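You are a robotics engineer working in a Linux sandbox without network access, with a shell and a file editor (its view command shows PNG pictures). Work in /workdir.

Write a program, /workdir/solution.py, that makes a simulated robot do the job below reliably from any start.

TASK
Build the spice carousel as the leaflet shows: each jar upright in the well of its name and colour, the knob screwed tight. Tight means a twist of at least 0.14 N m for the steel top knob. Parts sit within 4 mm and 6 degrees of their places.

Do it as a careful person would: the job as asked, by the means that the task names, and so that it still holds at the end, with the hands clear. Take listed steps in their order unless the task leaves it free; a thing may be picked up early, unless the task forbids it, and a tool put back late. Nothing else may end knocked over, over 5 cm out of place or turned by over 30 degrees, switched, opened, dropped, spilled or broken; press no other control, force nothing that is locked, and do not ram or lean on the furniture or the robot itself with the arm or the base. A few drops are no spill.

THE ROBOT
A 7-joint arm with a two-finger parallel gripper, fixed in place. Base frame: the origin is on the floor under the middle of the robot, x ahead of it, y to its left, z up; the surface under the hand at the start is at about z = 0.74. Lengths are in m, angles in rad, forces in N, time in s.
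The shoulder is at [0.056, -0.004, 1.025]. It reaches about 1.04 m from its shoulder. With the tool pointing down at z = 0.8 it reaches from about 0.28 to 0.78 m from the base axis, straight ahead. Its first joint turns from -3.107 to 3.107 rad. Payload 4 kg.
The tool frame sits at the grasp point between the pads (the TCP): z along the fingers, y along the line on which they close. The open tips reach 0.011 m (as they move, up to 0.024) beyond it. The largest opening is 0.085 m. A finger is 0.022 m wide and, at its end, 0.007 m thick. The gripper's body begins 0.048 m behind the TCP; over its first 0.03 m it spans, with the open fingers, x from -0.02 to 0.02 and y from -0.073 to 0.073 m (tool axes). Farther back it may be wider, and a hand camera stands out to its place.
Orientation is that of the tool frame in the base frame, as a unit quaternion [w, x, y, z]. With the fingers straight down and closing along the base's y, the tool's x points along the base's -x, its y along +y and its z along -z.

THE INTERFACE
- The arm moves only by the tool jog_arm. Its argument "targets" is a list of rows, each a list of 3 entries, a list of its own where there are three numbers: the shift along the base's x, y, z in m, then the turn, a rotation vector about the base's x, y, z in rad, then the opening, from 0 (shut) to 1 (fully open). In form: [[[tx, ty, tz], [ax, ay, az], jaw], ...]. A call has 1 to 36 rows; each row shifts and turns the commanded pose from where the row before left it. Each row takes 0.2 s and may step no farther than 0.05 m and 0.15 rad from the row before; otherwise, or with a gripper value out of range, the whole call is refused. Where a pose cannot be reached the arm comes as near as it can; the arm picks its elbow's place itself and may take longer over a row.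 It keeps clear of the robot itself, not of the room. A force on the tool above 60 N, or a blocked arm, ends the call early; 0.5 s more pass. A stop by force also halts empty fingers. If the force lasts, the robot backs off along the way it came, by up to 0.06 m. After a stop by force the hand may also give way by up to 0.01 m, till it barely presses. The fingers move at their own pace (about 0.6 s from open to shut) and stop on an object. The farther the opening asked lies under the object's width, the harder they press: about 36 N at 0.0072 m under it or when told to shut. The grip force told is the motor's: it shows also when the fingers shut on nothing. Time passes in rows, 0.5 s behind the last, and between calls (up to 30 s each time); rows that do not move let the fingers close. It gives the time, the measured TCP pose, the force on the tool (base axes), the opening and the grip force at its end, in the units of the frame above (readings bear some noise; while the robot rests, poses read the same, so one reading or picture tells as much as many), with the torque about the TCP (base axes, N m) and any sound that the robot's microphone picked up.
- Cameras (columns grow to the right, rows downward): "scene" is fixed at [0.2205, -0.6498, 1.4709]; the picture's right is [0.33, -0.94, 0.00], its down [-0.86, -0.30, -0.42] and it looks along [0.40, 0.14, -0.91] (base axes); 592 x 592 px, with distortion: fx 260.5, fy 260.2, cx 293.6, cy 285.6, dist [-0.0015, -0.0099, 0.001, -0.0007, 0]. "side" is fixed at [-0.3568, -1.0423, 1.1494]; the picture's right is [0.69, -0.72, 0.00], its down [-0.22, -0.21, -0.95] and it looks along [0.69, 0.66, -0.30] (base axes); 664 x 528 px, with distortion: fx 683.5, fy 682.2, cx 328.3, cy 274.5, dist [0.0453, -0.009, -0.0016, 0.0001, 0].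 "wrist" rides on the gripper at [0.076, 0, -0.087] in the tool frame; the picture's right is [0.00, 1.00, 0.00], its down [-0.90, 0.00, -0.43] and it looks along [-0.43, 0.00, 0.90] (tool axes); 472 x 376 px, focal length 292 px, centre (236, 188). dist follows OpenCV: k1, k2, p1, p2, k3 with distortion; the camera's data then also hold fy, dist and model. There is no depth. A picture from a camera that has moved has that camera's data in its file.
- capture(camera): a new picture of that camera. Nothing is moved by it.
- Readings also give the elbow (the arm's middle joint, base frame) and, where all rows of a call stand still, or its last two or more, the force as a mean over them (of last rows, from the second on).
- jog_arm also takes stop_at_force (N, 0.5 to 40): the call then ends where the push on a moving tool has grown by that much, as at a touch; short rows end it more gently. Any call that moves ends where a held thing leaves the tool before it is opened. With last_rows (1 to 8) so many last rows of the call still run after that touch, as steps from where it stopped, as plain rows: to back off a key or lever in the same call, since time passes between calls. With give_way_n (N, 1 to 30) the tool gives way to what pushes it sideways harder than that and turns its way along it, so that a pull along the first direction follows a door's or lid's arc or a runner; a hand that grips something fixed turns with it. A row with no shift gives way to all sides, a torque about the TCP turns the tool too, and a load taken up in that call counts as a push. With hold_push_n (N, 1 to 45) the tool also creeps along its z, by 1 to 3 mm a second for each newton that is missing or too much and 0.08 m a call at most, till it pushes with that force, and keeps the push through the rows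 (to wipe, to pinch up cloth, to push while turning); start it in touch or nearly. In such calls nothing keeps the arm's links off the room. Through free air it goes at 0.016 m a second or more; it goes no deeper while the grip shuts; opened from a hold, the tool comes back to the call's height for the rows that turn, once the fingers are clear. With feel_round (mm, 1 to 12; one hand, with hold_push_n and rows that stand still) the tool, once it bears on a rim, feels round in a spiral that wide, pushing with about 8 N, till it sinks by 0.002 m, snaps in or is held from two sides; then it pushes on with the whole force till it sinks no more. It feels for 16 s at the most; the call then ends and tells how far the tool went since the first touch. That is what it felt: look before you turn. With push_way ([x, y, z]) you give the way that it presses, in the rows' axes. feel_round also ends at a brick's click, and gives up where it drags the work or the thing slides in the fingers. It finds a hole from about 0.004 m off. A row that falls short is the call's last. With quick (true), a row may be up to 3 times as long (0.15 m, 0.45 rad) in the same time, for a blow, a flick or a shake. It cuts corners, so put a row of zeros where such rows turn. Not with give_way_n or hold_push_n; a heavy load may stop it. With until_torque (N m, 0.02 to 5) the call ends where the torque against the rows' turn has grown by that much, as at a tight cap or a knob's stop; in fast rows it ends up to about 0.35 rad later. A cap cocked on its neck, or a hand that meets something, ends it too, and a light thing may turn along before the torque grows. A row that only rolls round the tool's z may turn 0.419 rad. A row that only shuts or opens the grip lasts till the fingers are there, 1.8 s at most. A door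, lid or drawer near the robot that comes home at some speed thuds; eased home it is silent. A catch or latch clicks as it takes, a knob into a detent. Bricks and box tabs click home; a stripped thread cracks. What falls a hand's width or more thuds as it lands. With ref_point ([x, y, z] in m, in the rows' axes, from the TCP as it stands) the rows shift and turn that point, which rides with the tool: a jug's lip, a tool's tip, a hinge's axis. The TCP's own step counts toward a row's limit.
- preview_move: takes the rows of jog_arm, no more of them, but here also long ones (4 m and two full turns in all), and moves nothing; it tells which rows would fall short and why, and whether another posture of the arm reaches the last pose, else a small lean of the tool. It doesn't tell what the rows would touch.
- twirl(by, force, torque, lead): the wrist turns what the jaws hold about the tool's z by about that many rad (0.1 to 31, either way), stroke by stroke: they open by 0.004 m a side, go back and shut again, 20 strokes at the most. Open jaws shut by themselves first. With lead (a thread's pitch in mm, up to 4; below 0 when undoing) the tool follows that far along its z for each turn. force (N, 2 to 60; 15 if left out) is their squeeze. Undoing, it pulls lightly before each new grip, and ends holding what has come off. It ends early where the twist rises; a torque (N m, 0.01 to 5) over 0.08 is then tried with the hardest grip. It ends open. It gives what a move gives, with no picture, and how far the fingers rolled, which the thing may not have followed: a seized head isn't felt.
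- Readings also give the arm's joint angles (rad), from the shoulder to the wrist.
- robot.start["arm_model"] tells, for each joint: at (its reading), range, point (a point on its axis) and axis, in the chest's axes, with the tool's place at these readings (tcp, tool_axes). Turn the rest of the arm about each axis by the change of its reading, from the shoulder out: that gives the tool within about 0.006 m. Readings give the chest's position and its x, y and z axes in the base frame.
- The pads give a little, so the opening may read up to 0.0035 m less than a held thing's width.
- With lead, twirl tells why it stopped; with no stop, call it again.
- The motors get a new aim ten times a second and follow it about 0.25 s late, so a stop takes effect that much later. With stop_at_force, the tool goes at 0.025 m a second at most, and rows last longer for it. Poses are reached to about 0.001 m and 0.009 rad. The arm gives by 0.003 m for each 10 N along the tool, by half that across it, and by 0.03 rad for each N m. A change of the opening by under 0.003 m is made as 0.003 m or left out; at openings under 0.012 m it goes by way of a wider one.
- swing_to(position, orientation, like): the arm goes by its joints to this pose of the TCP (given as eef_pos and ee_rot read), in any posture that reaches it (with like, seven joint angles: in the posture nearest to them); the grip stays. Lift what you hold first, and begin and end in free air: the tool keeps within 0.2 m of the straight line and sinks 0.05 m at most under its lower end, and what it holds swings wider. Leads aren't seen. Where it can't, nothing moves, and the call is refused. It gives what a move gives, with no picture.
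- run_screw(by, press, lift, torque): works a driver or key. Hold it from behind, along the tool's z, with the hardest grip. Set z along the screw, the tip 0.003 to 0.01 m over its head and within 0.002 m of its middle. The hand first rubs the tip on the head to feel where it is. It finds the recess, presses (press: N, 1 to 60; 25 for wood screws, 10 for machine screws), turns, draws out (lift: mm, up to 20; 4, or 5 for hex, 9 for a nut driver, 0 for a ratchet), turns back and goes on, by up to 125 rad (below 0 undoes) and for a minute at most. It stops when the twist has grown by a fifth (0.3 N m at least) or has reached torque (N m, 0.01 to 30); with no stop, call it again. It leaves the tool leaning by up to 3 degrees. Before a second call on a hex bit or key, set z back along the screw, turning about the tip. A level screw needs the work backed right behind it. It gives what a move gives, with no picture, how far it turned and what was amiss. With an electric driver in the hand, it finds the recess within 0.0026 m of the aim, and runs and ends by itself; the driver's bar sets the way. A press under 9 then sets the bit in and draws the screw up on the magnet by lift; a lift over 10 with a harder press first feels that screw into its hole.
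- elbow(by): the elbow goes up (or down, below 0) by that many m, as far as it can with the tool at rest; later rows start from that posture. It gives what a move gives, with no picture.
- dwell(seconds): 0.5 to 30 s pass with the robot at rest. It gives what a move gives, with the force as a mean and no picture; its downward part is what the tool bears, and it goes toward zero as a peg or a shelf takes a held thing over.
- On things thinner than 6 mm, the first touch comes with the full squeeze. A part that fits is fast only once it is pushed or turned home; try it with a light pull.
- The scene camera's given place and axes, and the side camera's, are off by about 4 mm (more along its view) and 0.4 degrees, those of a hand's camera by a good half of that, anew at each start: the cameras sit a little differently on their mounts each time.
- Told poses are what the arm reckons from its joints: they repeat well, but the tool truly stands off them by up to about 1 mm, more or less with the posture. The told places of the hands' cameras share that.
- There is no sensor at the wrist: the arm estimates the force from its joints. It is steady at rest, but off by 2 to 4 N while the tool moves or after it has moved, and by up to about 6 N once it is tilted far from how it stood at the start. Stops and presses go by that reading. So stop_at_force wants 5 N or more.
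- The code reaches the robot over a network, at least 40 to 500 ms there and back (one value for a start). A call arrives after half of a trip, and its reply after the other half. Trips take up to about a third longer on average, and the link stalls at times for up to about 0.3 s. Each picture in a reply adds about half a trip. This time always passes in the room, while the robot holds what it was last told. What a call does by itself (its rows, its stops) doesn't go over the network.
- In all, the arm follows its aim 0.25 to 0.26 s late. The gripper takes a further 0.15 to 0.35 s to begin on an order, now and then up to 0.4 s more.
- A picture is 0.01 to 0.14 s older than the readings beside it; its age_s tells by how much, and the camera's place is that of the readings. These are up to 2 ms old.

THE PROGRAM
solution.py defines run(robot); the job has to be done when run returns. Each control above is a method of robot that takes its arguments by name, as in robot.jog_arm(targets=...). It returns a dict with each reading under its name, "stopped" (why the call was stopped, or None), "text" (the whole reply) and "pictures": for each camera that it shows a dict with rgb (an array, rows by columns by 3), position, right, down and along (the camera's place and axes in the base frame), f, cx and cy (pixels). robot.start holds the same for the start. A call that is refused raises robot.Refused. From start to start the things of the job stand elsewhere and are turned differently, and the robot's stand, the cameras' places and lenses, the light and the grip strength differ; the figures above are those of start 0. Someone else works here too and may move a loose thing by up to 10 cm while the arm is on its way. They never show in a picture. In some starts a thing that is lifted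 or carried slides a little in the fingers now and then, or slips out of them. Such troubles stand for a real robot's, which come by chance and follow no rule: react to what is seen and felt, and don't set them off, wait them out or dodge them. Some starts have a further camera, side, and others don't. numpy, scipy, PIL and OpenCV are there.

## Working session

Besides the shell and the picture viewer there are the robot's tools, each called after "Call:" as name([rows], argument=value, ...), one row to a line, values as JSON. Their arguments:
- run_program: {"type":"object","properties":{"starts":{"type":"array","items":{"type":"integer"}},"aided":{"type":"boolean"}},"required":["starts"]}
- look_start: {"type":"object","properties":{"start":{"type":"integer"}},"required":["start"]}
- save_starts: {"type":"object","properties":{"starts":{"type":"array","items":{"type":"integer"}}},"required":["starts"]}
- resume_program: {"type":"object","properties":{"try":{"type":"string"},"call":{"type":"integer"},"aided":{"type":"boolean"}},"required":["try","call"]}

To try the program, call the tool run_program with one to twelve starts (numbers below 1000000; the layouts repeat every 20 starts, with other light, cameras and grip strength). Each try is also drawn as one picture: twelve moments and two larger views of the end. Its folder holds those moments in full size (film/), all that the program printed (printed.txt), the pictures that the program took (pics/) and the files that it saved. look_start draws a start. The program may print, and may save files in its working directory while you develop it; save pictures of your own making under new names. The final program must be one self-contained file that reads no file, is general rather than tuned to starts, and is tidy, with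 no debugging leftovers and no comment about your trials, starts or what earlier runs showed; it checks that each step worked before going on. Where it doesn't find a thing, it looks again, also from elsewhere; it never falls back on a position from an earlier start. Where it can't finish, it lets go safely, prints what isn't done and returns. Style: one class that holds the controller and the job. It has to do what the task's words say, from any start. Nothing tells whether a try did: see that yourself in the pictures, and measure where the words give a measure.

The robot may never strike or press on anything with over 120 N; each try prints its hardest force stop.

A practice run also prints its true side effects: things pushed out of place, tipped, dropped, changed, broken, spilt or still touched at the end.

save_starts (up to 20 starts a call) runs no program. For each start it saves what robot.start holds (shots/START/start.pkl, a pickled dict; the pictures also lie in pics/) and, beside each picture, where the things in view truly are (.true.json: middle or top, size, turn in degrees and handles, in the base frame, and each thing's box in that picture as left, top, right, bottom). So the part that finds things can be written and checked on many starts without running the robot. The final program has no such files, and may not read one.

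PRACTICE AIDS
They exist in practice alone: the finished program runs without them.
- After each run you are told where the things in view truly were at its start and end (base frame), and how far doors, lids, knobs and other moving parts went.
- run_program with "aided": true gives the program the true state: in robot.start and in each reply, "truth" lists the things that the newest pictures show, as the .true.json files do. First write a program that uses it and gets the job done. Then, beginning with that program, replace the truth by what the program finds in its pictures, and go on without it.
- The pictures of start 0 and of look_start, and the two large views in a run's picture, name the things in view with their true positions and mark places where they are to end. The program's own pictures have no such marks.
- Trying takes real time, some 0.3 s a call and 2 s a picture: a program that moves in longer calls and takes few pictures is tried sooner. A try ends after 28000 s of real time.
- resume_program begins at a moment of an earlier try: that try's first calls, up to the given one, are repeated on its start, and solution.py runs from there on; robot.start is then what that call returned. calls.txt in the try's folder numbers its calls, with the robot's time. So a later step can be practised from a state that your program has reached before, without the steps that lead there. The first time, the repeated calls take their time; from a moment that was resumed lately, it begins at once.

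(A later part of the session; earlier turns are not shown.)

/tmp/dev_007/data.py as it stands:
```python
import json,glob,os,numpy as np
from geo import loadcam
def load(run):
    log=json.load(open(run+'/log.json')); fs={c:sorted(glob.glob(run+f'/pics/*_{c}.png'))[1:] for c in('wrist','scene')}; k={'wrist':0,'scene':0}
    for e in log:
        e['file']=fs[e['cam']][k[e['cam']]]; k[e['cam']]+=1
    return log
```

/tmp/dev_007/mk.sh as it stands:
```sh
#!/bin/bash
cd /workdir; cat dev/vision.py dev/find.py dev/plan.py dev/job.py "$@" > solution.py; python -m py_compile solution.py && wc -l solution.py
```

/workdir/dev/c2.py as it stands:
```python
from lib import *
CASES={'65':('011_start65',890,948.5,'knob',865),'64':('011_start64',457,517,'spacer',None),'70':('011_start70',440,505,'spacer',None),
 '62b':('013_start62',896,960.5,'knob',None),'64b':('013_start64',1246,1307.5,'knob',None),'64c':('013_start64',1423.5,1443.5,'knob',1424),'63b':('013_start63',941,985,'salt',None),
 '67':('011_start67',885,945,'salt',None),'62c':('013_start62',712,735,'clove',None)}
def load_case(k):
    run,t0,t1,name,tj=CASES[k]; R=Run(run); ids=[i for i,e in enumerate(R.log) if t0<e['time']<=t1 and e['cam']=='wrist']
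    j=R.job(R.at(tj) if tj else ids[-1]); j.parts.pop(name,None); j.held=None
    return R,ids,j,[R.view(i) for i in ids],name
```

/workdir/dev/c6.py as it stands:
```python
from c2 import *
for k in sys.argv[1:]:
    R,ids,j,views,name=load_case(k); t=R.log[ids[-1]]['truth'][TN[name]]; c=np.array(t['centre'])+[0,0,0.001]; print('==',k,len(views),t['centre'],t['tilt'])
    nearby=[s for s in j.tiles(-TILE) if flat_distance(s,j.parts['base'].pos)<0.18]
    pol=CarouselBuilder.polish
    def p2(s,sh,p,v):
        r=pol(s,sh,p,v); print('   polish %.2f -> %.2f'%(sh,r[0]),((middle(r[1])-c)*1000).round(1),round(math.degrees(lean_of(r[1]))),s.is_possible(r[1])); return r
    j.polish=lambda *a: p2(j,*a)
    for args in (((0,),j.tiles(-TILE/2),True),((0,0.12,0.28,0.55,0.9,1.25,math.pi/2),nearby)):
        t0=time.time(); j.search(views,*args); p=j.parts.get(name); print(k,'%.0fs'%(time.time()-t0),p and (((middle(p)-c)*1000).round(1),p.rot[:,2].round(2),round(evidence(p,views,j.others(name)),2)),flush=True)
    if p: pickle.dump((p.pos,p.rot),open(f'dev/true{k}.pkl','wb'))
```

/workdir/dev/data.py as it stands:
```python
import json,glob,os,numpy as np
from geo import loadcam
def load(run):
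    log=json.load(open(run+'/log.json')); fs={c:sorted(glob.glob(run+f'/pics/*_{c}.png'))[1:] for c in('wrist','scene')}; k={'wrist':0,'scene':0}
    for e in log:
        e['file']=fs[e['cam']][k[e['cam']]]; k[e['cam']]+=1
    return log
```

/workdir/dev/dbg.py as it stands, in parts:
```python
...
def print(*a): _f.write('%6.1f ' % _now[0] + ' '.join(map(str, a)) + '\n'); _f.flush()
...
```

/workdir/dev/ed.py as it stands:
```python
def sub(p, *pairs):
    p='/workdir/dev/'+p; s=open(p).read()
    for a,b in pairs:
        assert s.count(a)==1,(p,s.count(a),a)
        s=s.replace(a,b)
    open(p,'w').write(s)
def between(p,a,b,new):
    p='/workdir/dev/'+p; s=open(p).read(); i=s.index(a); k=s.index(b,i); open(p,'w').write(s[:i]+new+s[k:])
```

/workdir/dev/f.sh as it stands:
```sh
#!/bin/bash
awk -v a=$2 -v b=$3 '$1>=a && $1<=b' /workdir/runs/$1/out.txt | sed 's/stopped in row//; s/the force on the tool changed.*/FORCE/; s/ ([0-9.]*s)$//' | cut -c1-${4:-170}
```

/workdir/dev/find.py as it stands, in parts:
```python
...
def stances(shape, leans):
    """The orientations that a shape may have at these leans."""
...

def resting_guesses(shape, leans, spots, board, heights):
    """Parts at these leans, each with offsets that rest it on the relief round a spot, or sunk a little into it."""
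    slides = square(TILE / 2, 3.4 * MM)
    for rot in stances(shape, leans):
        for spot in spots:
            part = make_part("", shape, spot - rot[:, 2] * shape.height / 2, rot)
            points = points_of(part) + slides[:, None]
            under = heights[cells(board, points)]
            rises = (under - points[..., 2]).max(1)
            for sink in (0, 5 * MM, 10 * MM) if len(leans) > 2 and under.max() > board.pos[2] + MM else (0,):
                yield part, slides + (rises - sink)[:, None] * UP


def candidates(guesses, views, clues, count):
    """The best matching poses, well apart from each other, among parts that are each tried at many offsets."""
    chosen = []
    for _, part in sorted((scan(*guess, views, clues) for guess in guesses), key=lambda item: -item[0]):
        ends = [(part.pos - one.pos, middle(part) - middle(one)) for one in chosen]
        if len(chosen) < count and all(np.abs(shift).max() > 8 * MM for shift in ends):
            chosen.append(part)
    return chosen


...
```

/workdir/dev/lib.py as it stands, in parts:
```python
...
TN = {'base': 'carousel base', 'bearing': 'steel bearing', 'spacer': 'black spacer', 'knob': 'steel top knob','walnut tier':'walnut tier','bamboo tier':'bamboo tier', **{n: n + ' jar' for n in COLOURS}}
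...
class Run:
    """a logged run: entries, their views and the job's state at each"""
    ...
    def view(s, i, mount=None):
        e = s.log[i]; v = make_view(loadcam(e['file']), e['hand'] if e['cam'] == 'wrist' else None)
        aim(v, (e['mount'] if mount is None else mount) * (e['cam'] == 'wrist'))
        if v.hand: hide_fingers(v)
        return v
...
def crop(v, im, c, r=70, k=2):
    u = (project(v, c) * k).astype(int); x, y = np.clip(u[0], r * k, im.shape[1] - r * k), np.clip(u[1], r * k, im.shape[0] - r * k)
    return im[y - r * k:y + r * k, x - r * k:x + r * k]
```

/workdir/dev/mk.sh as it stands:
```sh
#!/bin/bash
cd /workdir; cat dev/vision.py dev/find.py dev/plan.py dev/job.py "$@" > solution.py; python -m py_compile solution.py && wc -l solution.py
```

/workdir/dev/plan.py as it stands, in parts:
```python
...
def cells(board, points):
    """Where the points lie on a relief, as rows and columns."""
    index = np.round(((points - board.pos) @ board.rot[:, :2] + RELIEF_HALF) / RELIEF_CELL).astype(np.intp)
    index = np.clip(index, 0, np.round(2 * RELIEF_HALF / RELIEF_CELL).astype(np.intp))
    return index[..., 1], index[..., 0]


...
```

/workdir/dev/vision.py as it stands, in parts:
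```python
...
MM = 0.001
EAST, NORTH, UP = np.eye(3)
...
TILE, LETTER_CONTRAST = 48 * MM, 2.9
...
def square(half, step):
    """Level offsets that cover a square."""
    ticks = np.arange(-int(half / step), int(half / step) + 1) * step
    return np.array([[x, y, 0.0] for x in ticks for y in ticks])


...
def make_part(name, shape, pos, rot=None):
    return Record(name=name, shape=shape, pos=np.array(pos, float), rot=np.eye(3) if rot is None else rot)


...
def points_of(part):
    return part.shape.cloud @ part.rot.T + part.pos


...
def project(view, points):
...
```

View /workdir/runs/014_start62/film.png

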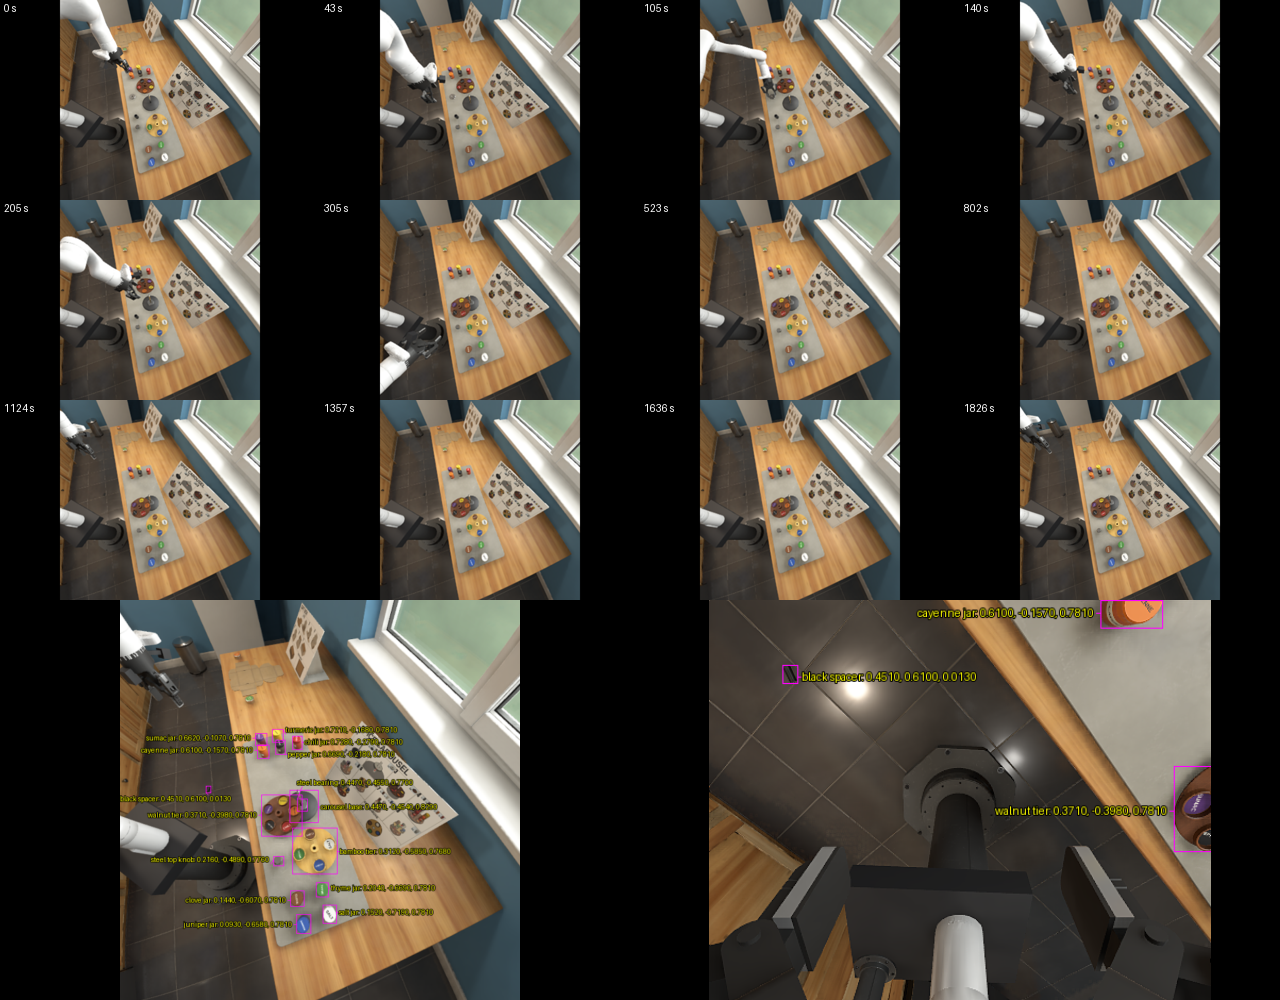

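```bash
cd /workdir; dev/f.sh 014_start72 905 1100 200 | head -60; cat > /tmp/x.py <<'EOF'
import sys; sys.path.insert(0,'/workdir/dev')
from lib import *
R=Run('014_start72'); ids=[i for i,e in enumerate(R.log) if 917<e['time']<=1020 and e['cam']=='wrist']
print([(i,round(R.log[i]['time']),R.log[i]['where'][-3]) for i in ids]); t=R.log[ids[-1]]['truth'][TN['thyme']]; print(t)
c=np.array(t['centre']); ims=[]
for i in ids:
    v=R.view(i); uv=project(v,c)
    if 0<uv[0]<472 and 0<uv[1]<376: ims.append(crop(v,cv2.resize(v.rgb.astype(np.uint8),None,fx=2,fy=2),c,70))
while len(ims)%4: ims.append(ims[0]*0)
cv2.imwrite('v/x.png',np.vstack([np.hstack(ims[i:i+4]) for i in range(0,len(ims),4)])[...,::-1])
EOF
python3 /tmp/x.py
```

```text
 910.9   refit_held 0.51/83 off [-9.9 -0.  59.3] err[-0.2  0.3  2.1] tilt 0/0
 913.2   INJECT drop thyme at [ 0.375 -0.403  0.894] post [ 0.445 -0.454  0.754]
 916.2 Setback: the thyme slipped out of the fingers
 936.5   fit_carousel True 0.75 err[0.4 0.5 2. ] tilt 0/0 yaw -136.0
 936.5   confirm missing ['thyme'] built 10 base0.42 bamb0.75 waln0.60 chil0.12 clov0.84 pepp0.17 bear0.00 juni0.84 knob0.69 salt0.70 caye0.18 turm0.13 suma0.09 spac0.00
 936.5   search 1 missing ['thyme']
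 952.2     swing_to [0.3285, -0.3227, 1.0454] F [1.3, -1.6, 0.0] gap 0.0853   
 961.9     swing_to [0.3846, -0.2667, 1.0451] F [0.0, -0.5, -0.7] gap 0.0853   
 973.1     swing_to [0.2402, -0.3794, 1.045] F [1.0, -0.9, -0.2] gap 0.0853   
 977.5   polish 0.33 -> 0.33 [ 0.493 -0.502  0.888] lean 0.67
 977.5   polish 0.43 -> 0.43 [ 0.488 -0.499  0.898] lean 0.30
 977.5   polish 0.35 -> 0.35 [ 0.497 -0.411  0.886] lean 0.71
 977.5   search 7 still ['thyme']
 977.5   polish 0.30 -> 0.33 [ 0.49  -0.498  0.897] lean 0.41
 977.5   search 2 still ['thyme']
1019.8   polish 0.45 -> 0.46 [-0.077 -0.629  0.77 ] lean 1.64
1019.8   search 2 still ['thyme']
1019.8 Setback: not to be found: thyme
1068.3   fit_carousel True 0.74 err[0.4 0.5 2. ] tilt 0/0 yaw -136.0
1068.3   confirm missing ['thyme'] built 10 base0.43 bamb0.74 waln0.60 chil0.11 clov0.82 pepp0.16 bear0.00 juni0.84 knob0.70 salt0.67 caye0.17 turm0.12 suma0.07 spac0.00
1068.3   search 1 still ['thyme']
1084.2     swing_to [0.3281, -0.3226, 1.0453] F [0.4, -1.3, 0.6] gap 0.0853   
1093.9     swing_to [0.3846, -0.2671, 1.0451] F [-0.7, 0.1, -0.1] gap 0.0853   
[(152, 924, 'overview'), (153, 926, 'overview'), (154, 929, 'overview'), (155, 930, 'overview'), (156, 932, 'overview'), (157, 935, 'overview'), (158, 936, 'overview'), (159, 946, 'hunt'), (160, 955, 'hunt'), (161, 964, 'hunt'), (162, 967, 'hunt'), (163, 978, 'hunt'), (164, 1012, 'hunt'), (165, 1014, 'hunt'), (166, 1017, 'hunt'), (167, 1020, 'hunt')]
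{'name': 'thyme jar', 'centre': [0.349, -0.394, 0.772], 'size': [0.04, 0.04, 0.058], 'yaw': -118.0, 'tilt': 90, 'foot_top_z': [0.745, 0.799]}
```

View /workdir/v/x.png

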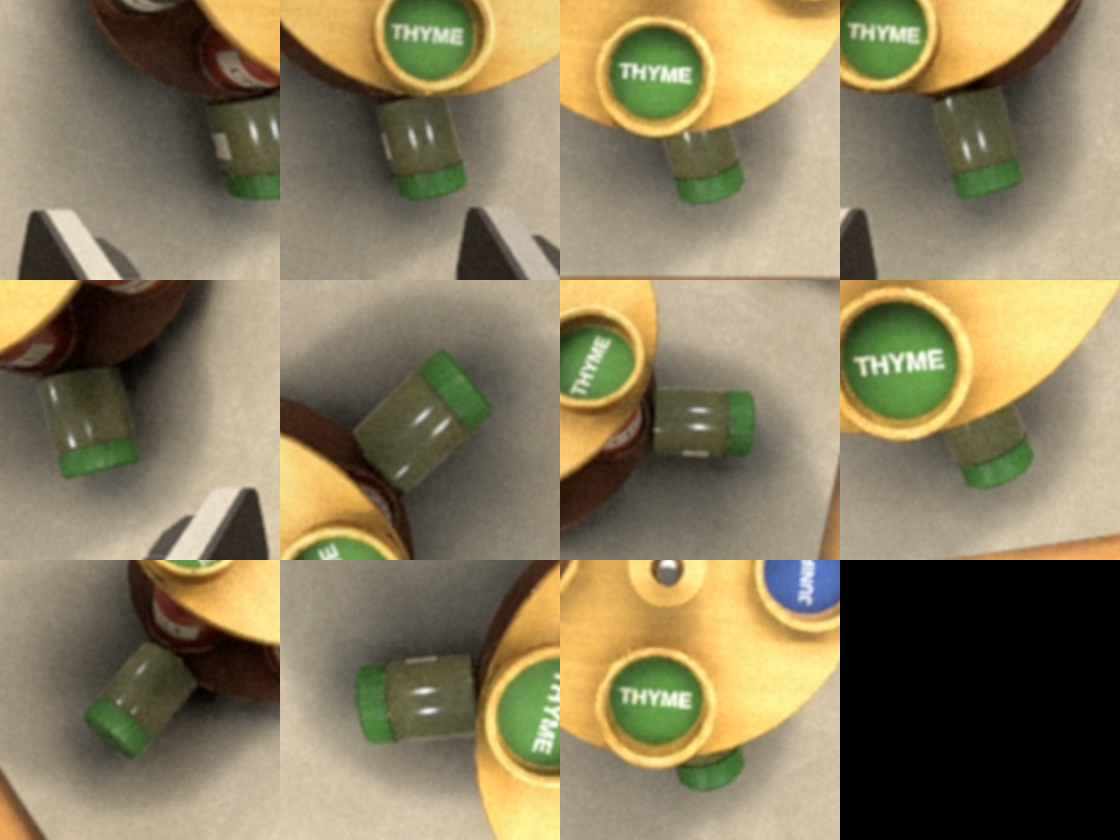

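```bash
cd /workdir/dev; python3 - <<'EOF'
from ed import *
between('find.py','def resting_guesses(','def candidates(','''def resting_guesses(shape, leans, spots, board, heights):
    """Parts at these leans, each with offsets that rest it round a spot: on the relief, sunk into it or beside it."""
    slides = square(TILE / 2, 3.4 * MM)
    for rot in stances(shape, leans):
        for spot in spots:
            part = make_part("", shape, spot - rot[:, 2] * shape.height / 2, rot)
            points = points_of(part) + slides[:, None]
            under = heights[cells(board, points)]
            on_top, beside = (under - points[..., 2]).max(1), under.min(1) - points[..., 2].min(1)
            uneven = len(leans) > 1 and np.ptp(under) > MM
            for rises in (on_top, on_top - 5 * MM, on_top - 10 * MM, beside) if uneven else (on_top,):
                yield part, slides + rises[:, None] * UP


''')
sub('c2.py',("'67':","'72':('014_start72',917,978.5,'thyme',None),'71':('014_start71',774,874,'juniper',None),'67':"))
EOF
cd /workdir; timeout 500 python3 dev/c6.py 72; python3 dev/c7.py 72; dev/f.sh 014_start71 765 880 200 | head -40
```

```text
== 72 12 [0.349, -0.394, 0.772] 90
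72 3s None
   polish 0.59 -> 0.61 [0.6 1.3 0.7] 90 True
   polish 0.48 -> 0.49 [14.  -5.9 -0.5] 87 True
   polish 0.61 -> 0.63 [0.6 1.4 0.7] 90 True
   polish 0.33 -> 0.33 [ 144.3 -107.9  114.8] 38 True
   polish 0.43 -> 0.43 [ 139.1 -104.7  124.8] 17 True
   polish 0.35 -> 0.35 [148.5 -16.9 113.1] 41 True
72 162s (array([0.6, 1.4, 0.7]), array([-0.89,  0.46,  0.  ]), np.float64(0.62))
72 thyme [-0.096  0.061  0.02 ] 1.57 10
    aside thyme side tilt 1.15 moved 165 11s
    install thyme
  -> True
 767.8   refit_held 0.63/86 off [ 0.1 -0.  60.4] err[-0.2  0.2  1.7] tilt 1/1
 769.4   INJECT drop juniper at [ 0.349 -0.538  0.896] post [ 0.435 -0.444  0.753]
 771.3     jog_arm [0.3495, -0.5373, 0.956] F [0.3, 0.8, -0.4] gap 0.0461  thud 
 773.1 Setback: the juniper slipped out of the fingers
 796.1   fit_carousel True 0.74 err[1.2 0.3 1.2] tilt 1/1 yaw -136.0
 796.1   confirm missing ['juniper'] built 13 base0.55 bamb0.75 clov0.80 suma0.06 chil0.14 spac0.00 pepp0.22 caye0.23 bear0.00 turm0.11 salt0.68 knob0.74 waln0.74 thym0.84
 796.1   search 1 missing ['juniper']
 812.0     swing_to [0.2466, -0.3768, 1.0445] F [0.2, -0.8, -1.2] gap 0.0852   
 833.4     swing_to [0.1418, -0.4126, 1.0457] F [0.6, -0.9, -0.7] gap 0.0852   
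 837.6   polish 0.79 -> 0.80 [ 0.45  -0.656  0.761] lean 1.57
 837.6   polish 0.76 -> 0.78 [ 0.45  -0.656  0.761] lean 1.57
 837.6   polish 0.78 -> 0.80 [ 0.45  -0.656  0.761] lean 1.57
 837.6   polish 0.76 -> 0.79 [ 0.45  -0.656  0.761] lean 1.57
 837.6   polish 0.76 -> 0.78 [ 0.45  -0.656  0.761] lean 1.57
 837.6   polish 0.78 -> 0.78 [ 0.45  -0.656  0.761] lean 1.57
 837.6   search 7 missing []
 837.6   survey salt [ 0.477 -0.486  0.868] err[0.2 0.4 4.6] tilt 1/1; juniper [ 0.436 -0.682  0.761] err[1.9 0.6 1. ] tilt 90/90
 837.6 INSTALL juniper
 837.6 SET ASIDE juniper
 873.8     swing_to [0.272, -0.3632, 1.0451] F [0.5, -0.1, -0.5] gap 0.0852   
 873.8   plan juniper [ 0.34  -0.621  0.753]  () (5.24, 0.2, 0.7)
 873.8   plan juniper [ 0.306 -0.655  0.753]  () (5.24, 0.2, 0.7)
 873.8   plan juniper [ 0.306 -0.587  0.753]  () (5.24, 0, 0.7)
 873.8   plan juniper [ 0.272 -0.689  0.753]  () (5.24, 0.2, 0.7)
 873.8   plan juniper [ 0.272 -0.621  0.753]  () (5.24, 0, 0.7)
 873.8   plan juniper [ 0.238 -0.655  0.753]  () (5.24, 0.2, 0.7)
 873.8   plan juniper [ 0.239 -0.723  0.753]  () (5.24, 0.2, 0.7)
 873.8   plan juniper [ 0.238 -0.587  0.753]  () (5.24, 0, 0.7)
 873.8   plan juniper [ 0.204 -0.689  0.753]  () (5.24, 0.2, 0.7)
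 873.8   plan juniper [ 0.204 -0.621  0.753]  () (5.24, 0, 0.7)
 873.8   plan juniper [ 0.436 -0.682  0.761]  (False,) None
 873.8   plan juniper [ 0.436 -0.682  0.761]  (True,) None
 873.8   plan juniper [ 0.311 -0.621  0.773]  () None
 873.8   plan juniper [ 0.319 -0.641  0.773]  () None
 873.8   plan juniper [ 0.34  -0.65   0.773]  () None
 873.8   plan juniper [ 0.36  -0.641  0.773]  () (2.27, 1.15, -2.09)
 873.8   plan juniper [ 0.369 -0.621  0.773]  () (0.0, -0.5, -2.79)
 873.8   plan juniper [ 0.36  -0.6    0.773]  () None
 873.8   plan juniper [ 0.34  -0.592  0.773]  () None
 873.8   plan juniper [ 0.319 -0.6    0.773]  () None
```

```bash
cd /workdir; dev/mk.sh; awk 'length>120' solution.py; python3 - <<'EOF'
import ast,collections
t=ast.parse(open('solution.py').read())
loads=collections.Counter(); defs=set()
for n in ast.walk(t):
    if isinstance(n,ast.Name) and isinstance(n.ctx,ast.Load): loads[n.id]+=1
    if isinstance(n,ast.Attribute) and isinstance(n.ctx,ast.Load): loads[n.attr]+=1
    if isinstance(n,ast.FunctionDef): defs.add(n.name)
    if isinstance(n,ast.Attribute) and isinstance(n.ctx,ast.Store): defs.add(n.attr)
    if isinstance(n,(ast.Import,ast.ImportFrom)): defs|={a.asname or a.name for a in n.names}
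for n in t.body:
    if isinstance(n,ast.Assign):
        defs|={x.id for tg in n.targets for x in ast.walk(tg) if isinstance(x,ast.Name)}
print('unused',[d for d in defs if not loads[d]])
for f in ast.walk(t):
    if isinstance(f,ast.FunctionDef):
        st={x.id for x in ast.walk(f) if isinstance(x,ast.Name) and isinstance(x.ctx,ast.Store)}|{a.arg for a in f.args.args}
        ld={x.id for x in ast.walk(f) if isinstance(x,ast.Name) and isinstance(x.ctx,ast.Load)}
        u=st-ld-{'_','self'}
        if u: print(f.name,u)
EOF
grep -n "open(\|import \|#" solution.py | cut -c1-140 | head -50; mkdir -p dev/keep015; cp dev/{vision,find,plan,job}.py dev/keep015/; cp solution.py dev/solution_run015.py
```

```text
1547 solution.py
unused ['__init__']
6:import functools
7:import itertools
8:import math
9:from types import SimpleNamespace as Record
11:import cv2
12:import numpy as np
13:from scipy.optimize import linear_sum_assignment
14:from scipy.sparse import coo_matrix
15:from scipy.sparse.csgraph import dijkstra
16:from scipy.spatial import cKDTree
17:from scipy.spatial.transform import Rotation
22:# The robot.
28:# The work place. The leaflet stands somewhere behind the board and leans back.
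32:# The leaflet: its steps, each tier's spices (the first faces the front) and heights over the base's foot.
43:# Moving: margins, and lengths of one row.
49:# Seeing: the share of a part's edges that must show for it to be found, to be seen again, or not to count as gone.
54:# ---------------------------------------------------------------- geometry
102:# ---------------------------------------------------------------- the parts (sizes in mm)
228:# ---------------------------------------------------------------- the hand
265:# ---------------------------------------------------------------- pictures
486:# ---------------------------------------------------------------- finding things
687:# ---------------------------------------------------------------- the arm and its ways
823:# ---------------------------------------------------------------- the job
842:    # ------------------------------------------------------------ moving
906:    # ------------------------------------------------------------ looking
1198:    # ------------------------------------------------------------ the carousel
1239:    # ------------------------------------------------------------ planning
1333:    # ------------------------------------------------------------ handling
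```

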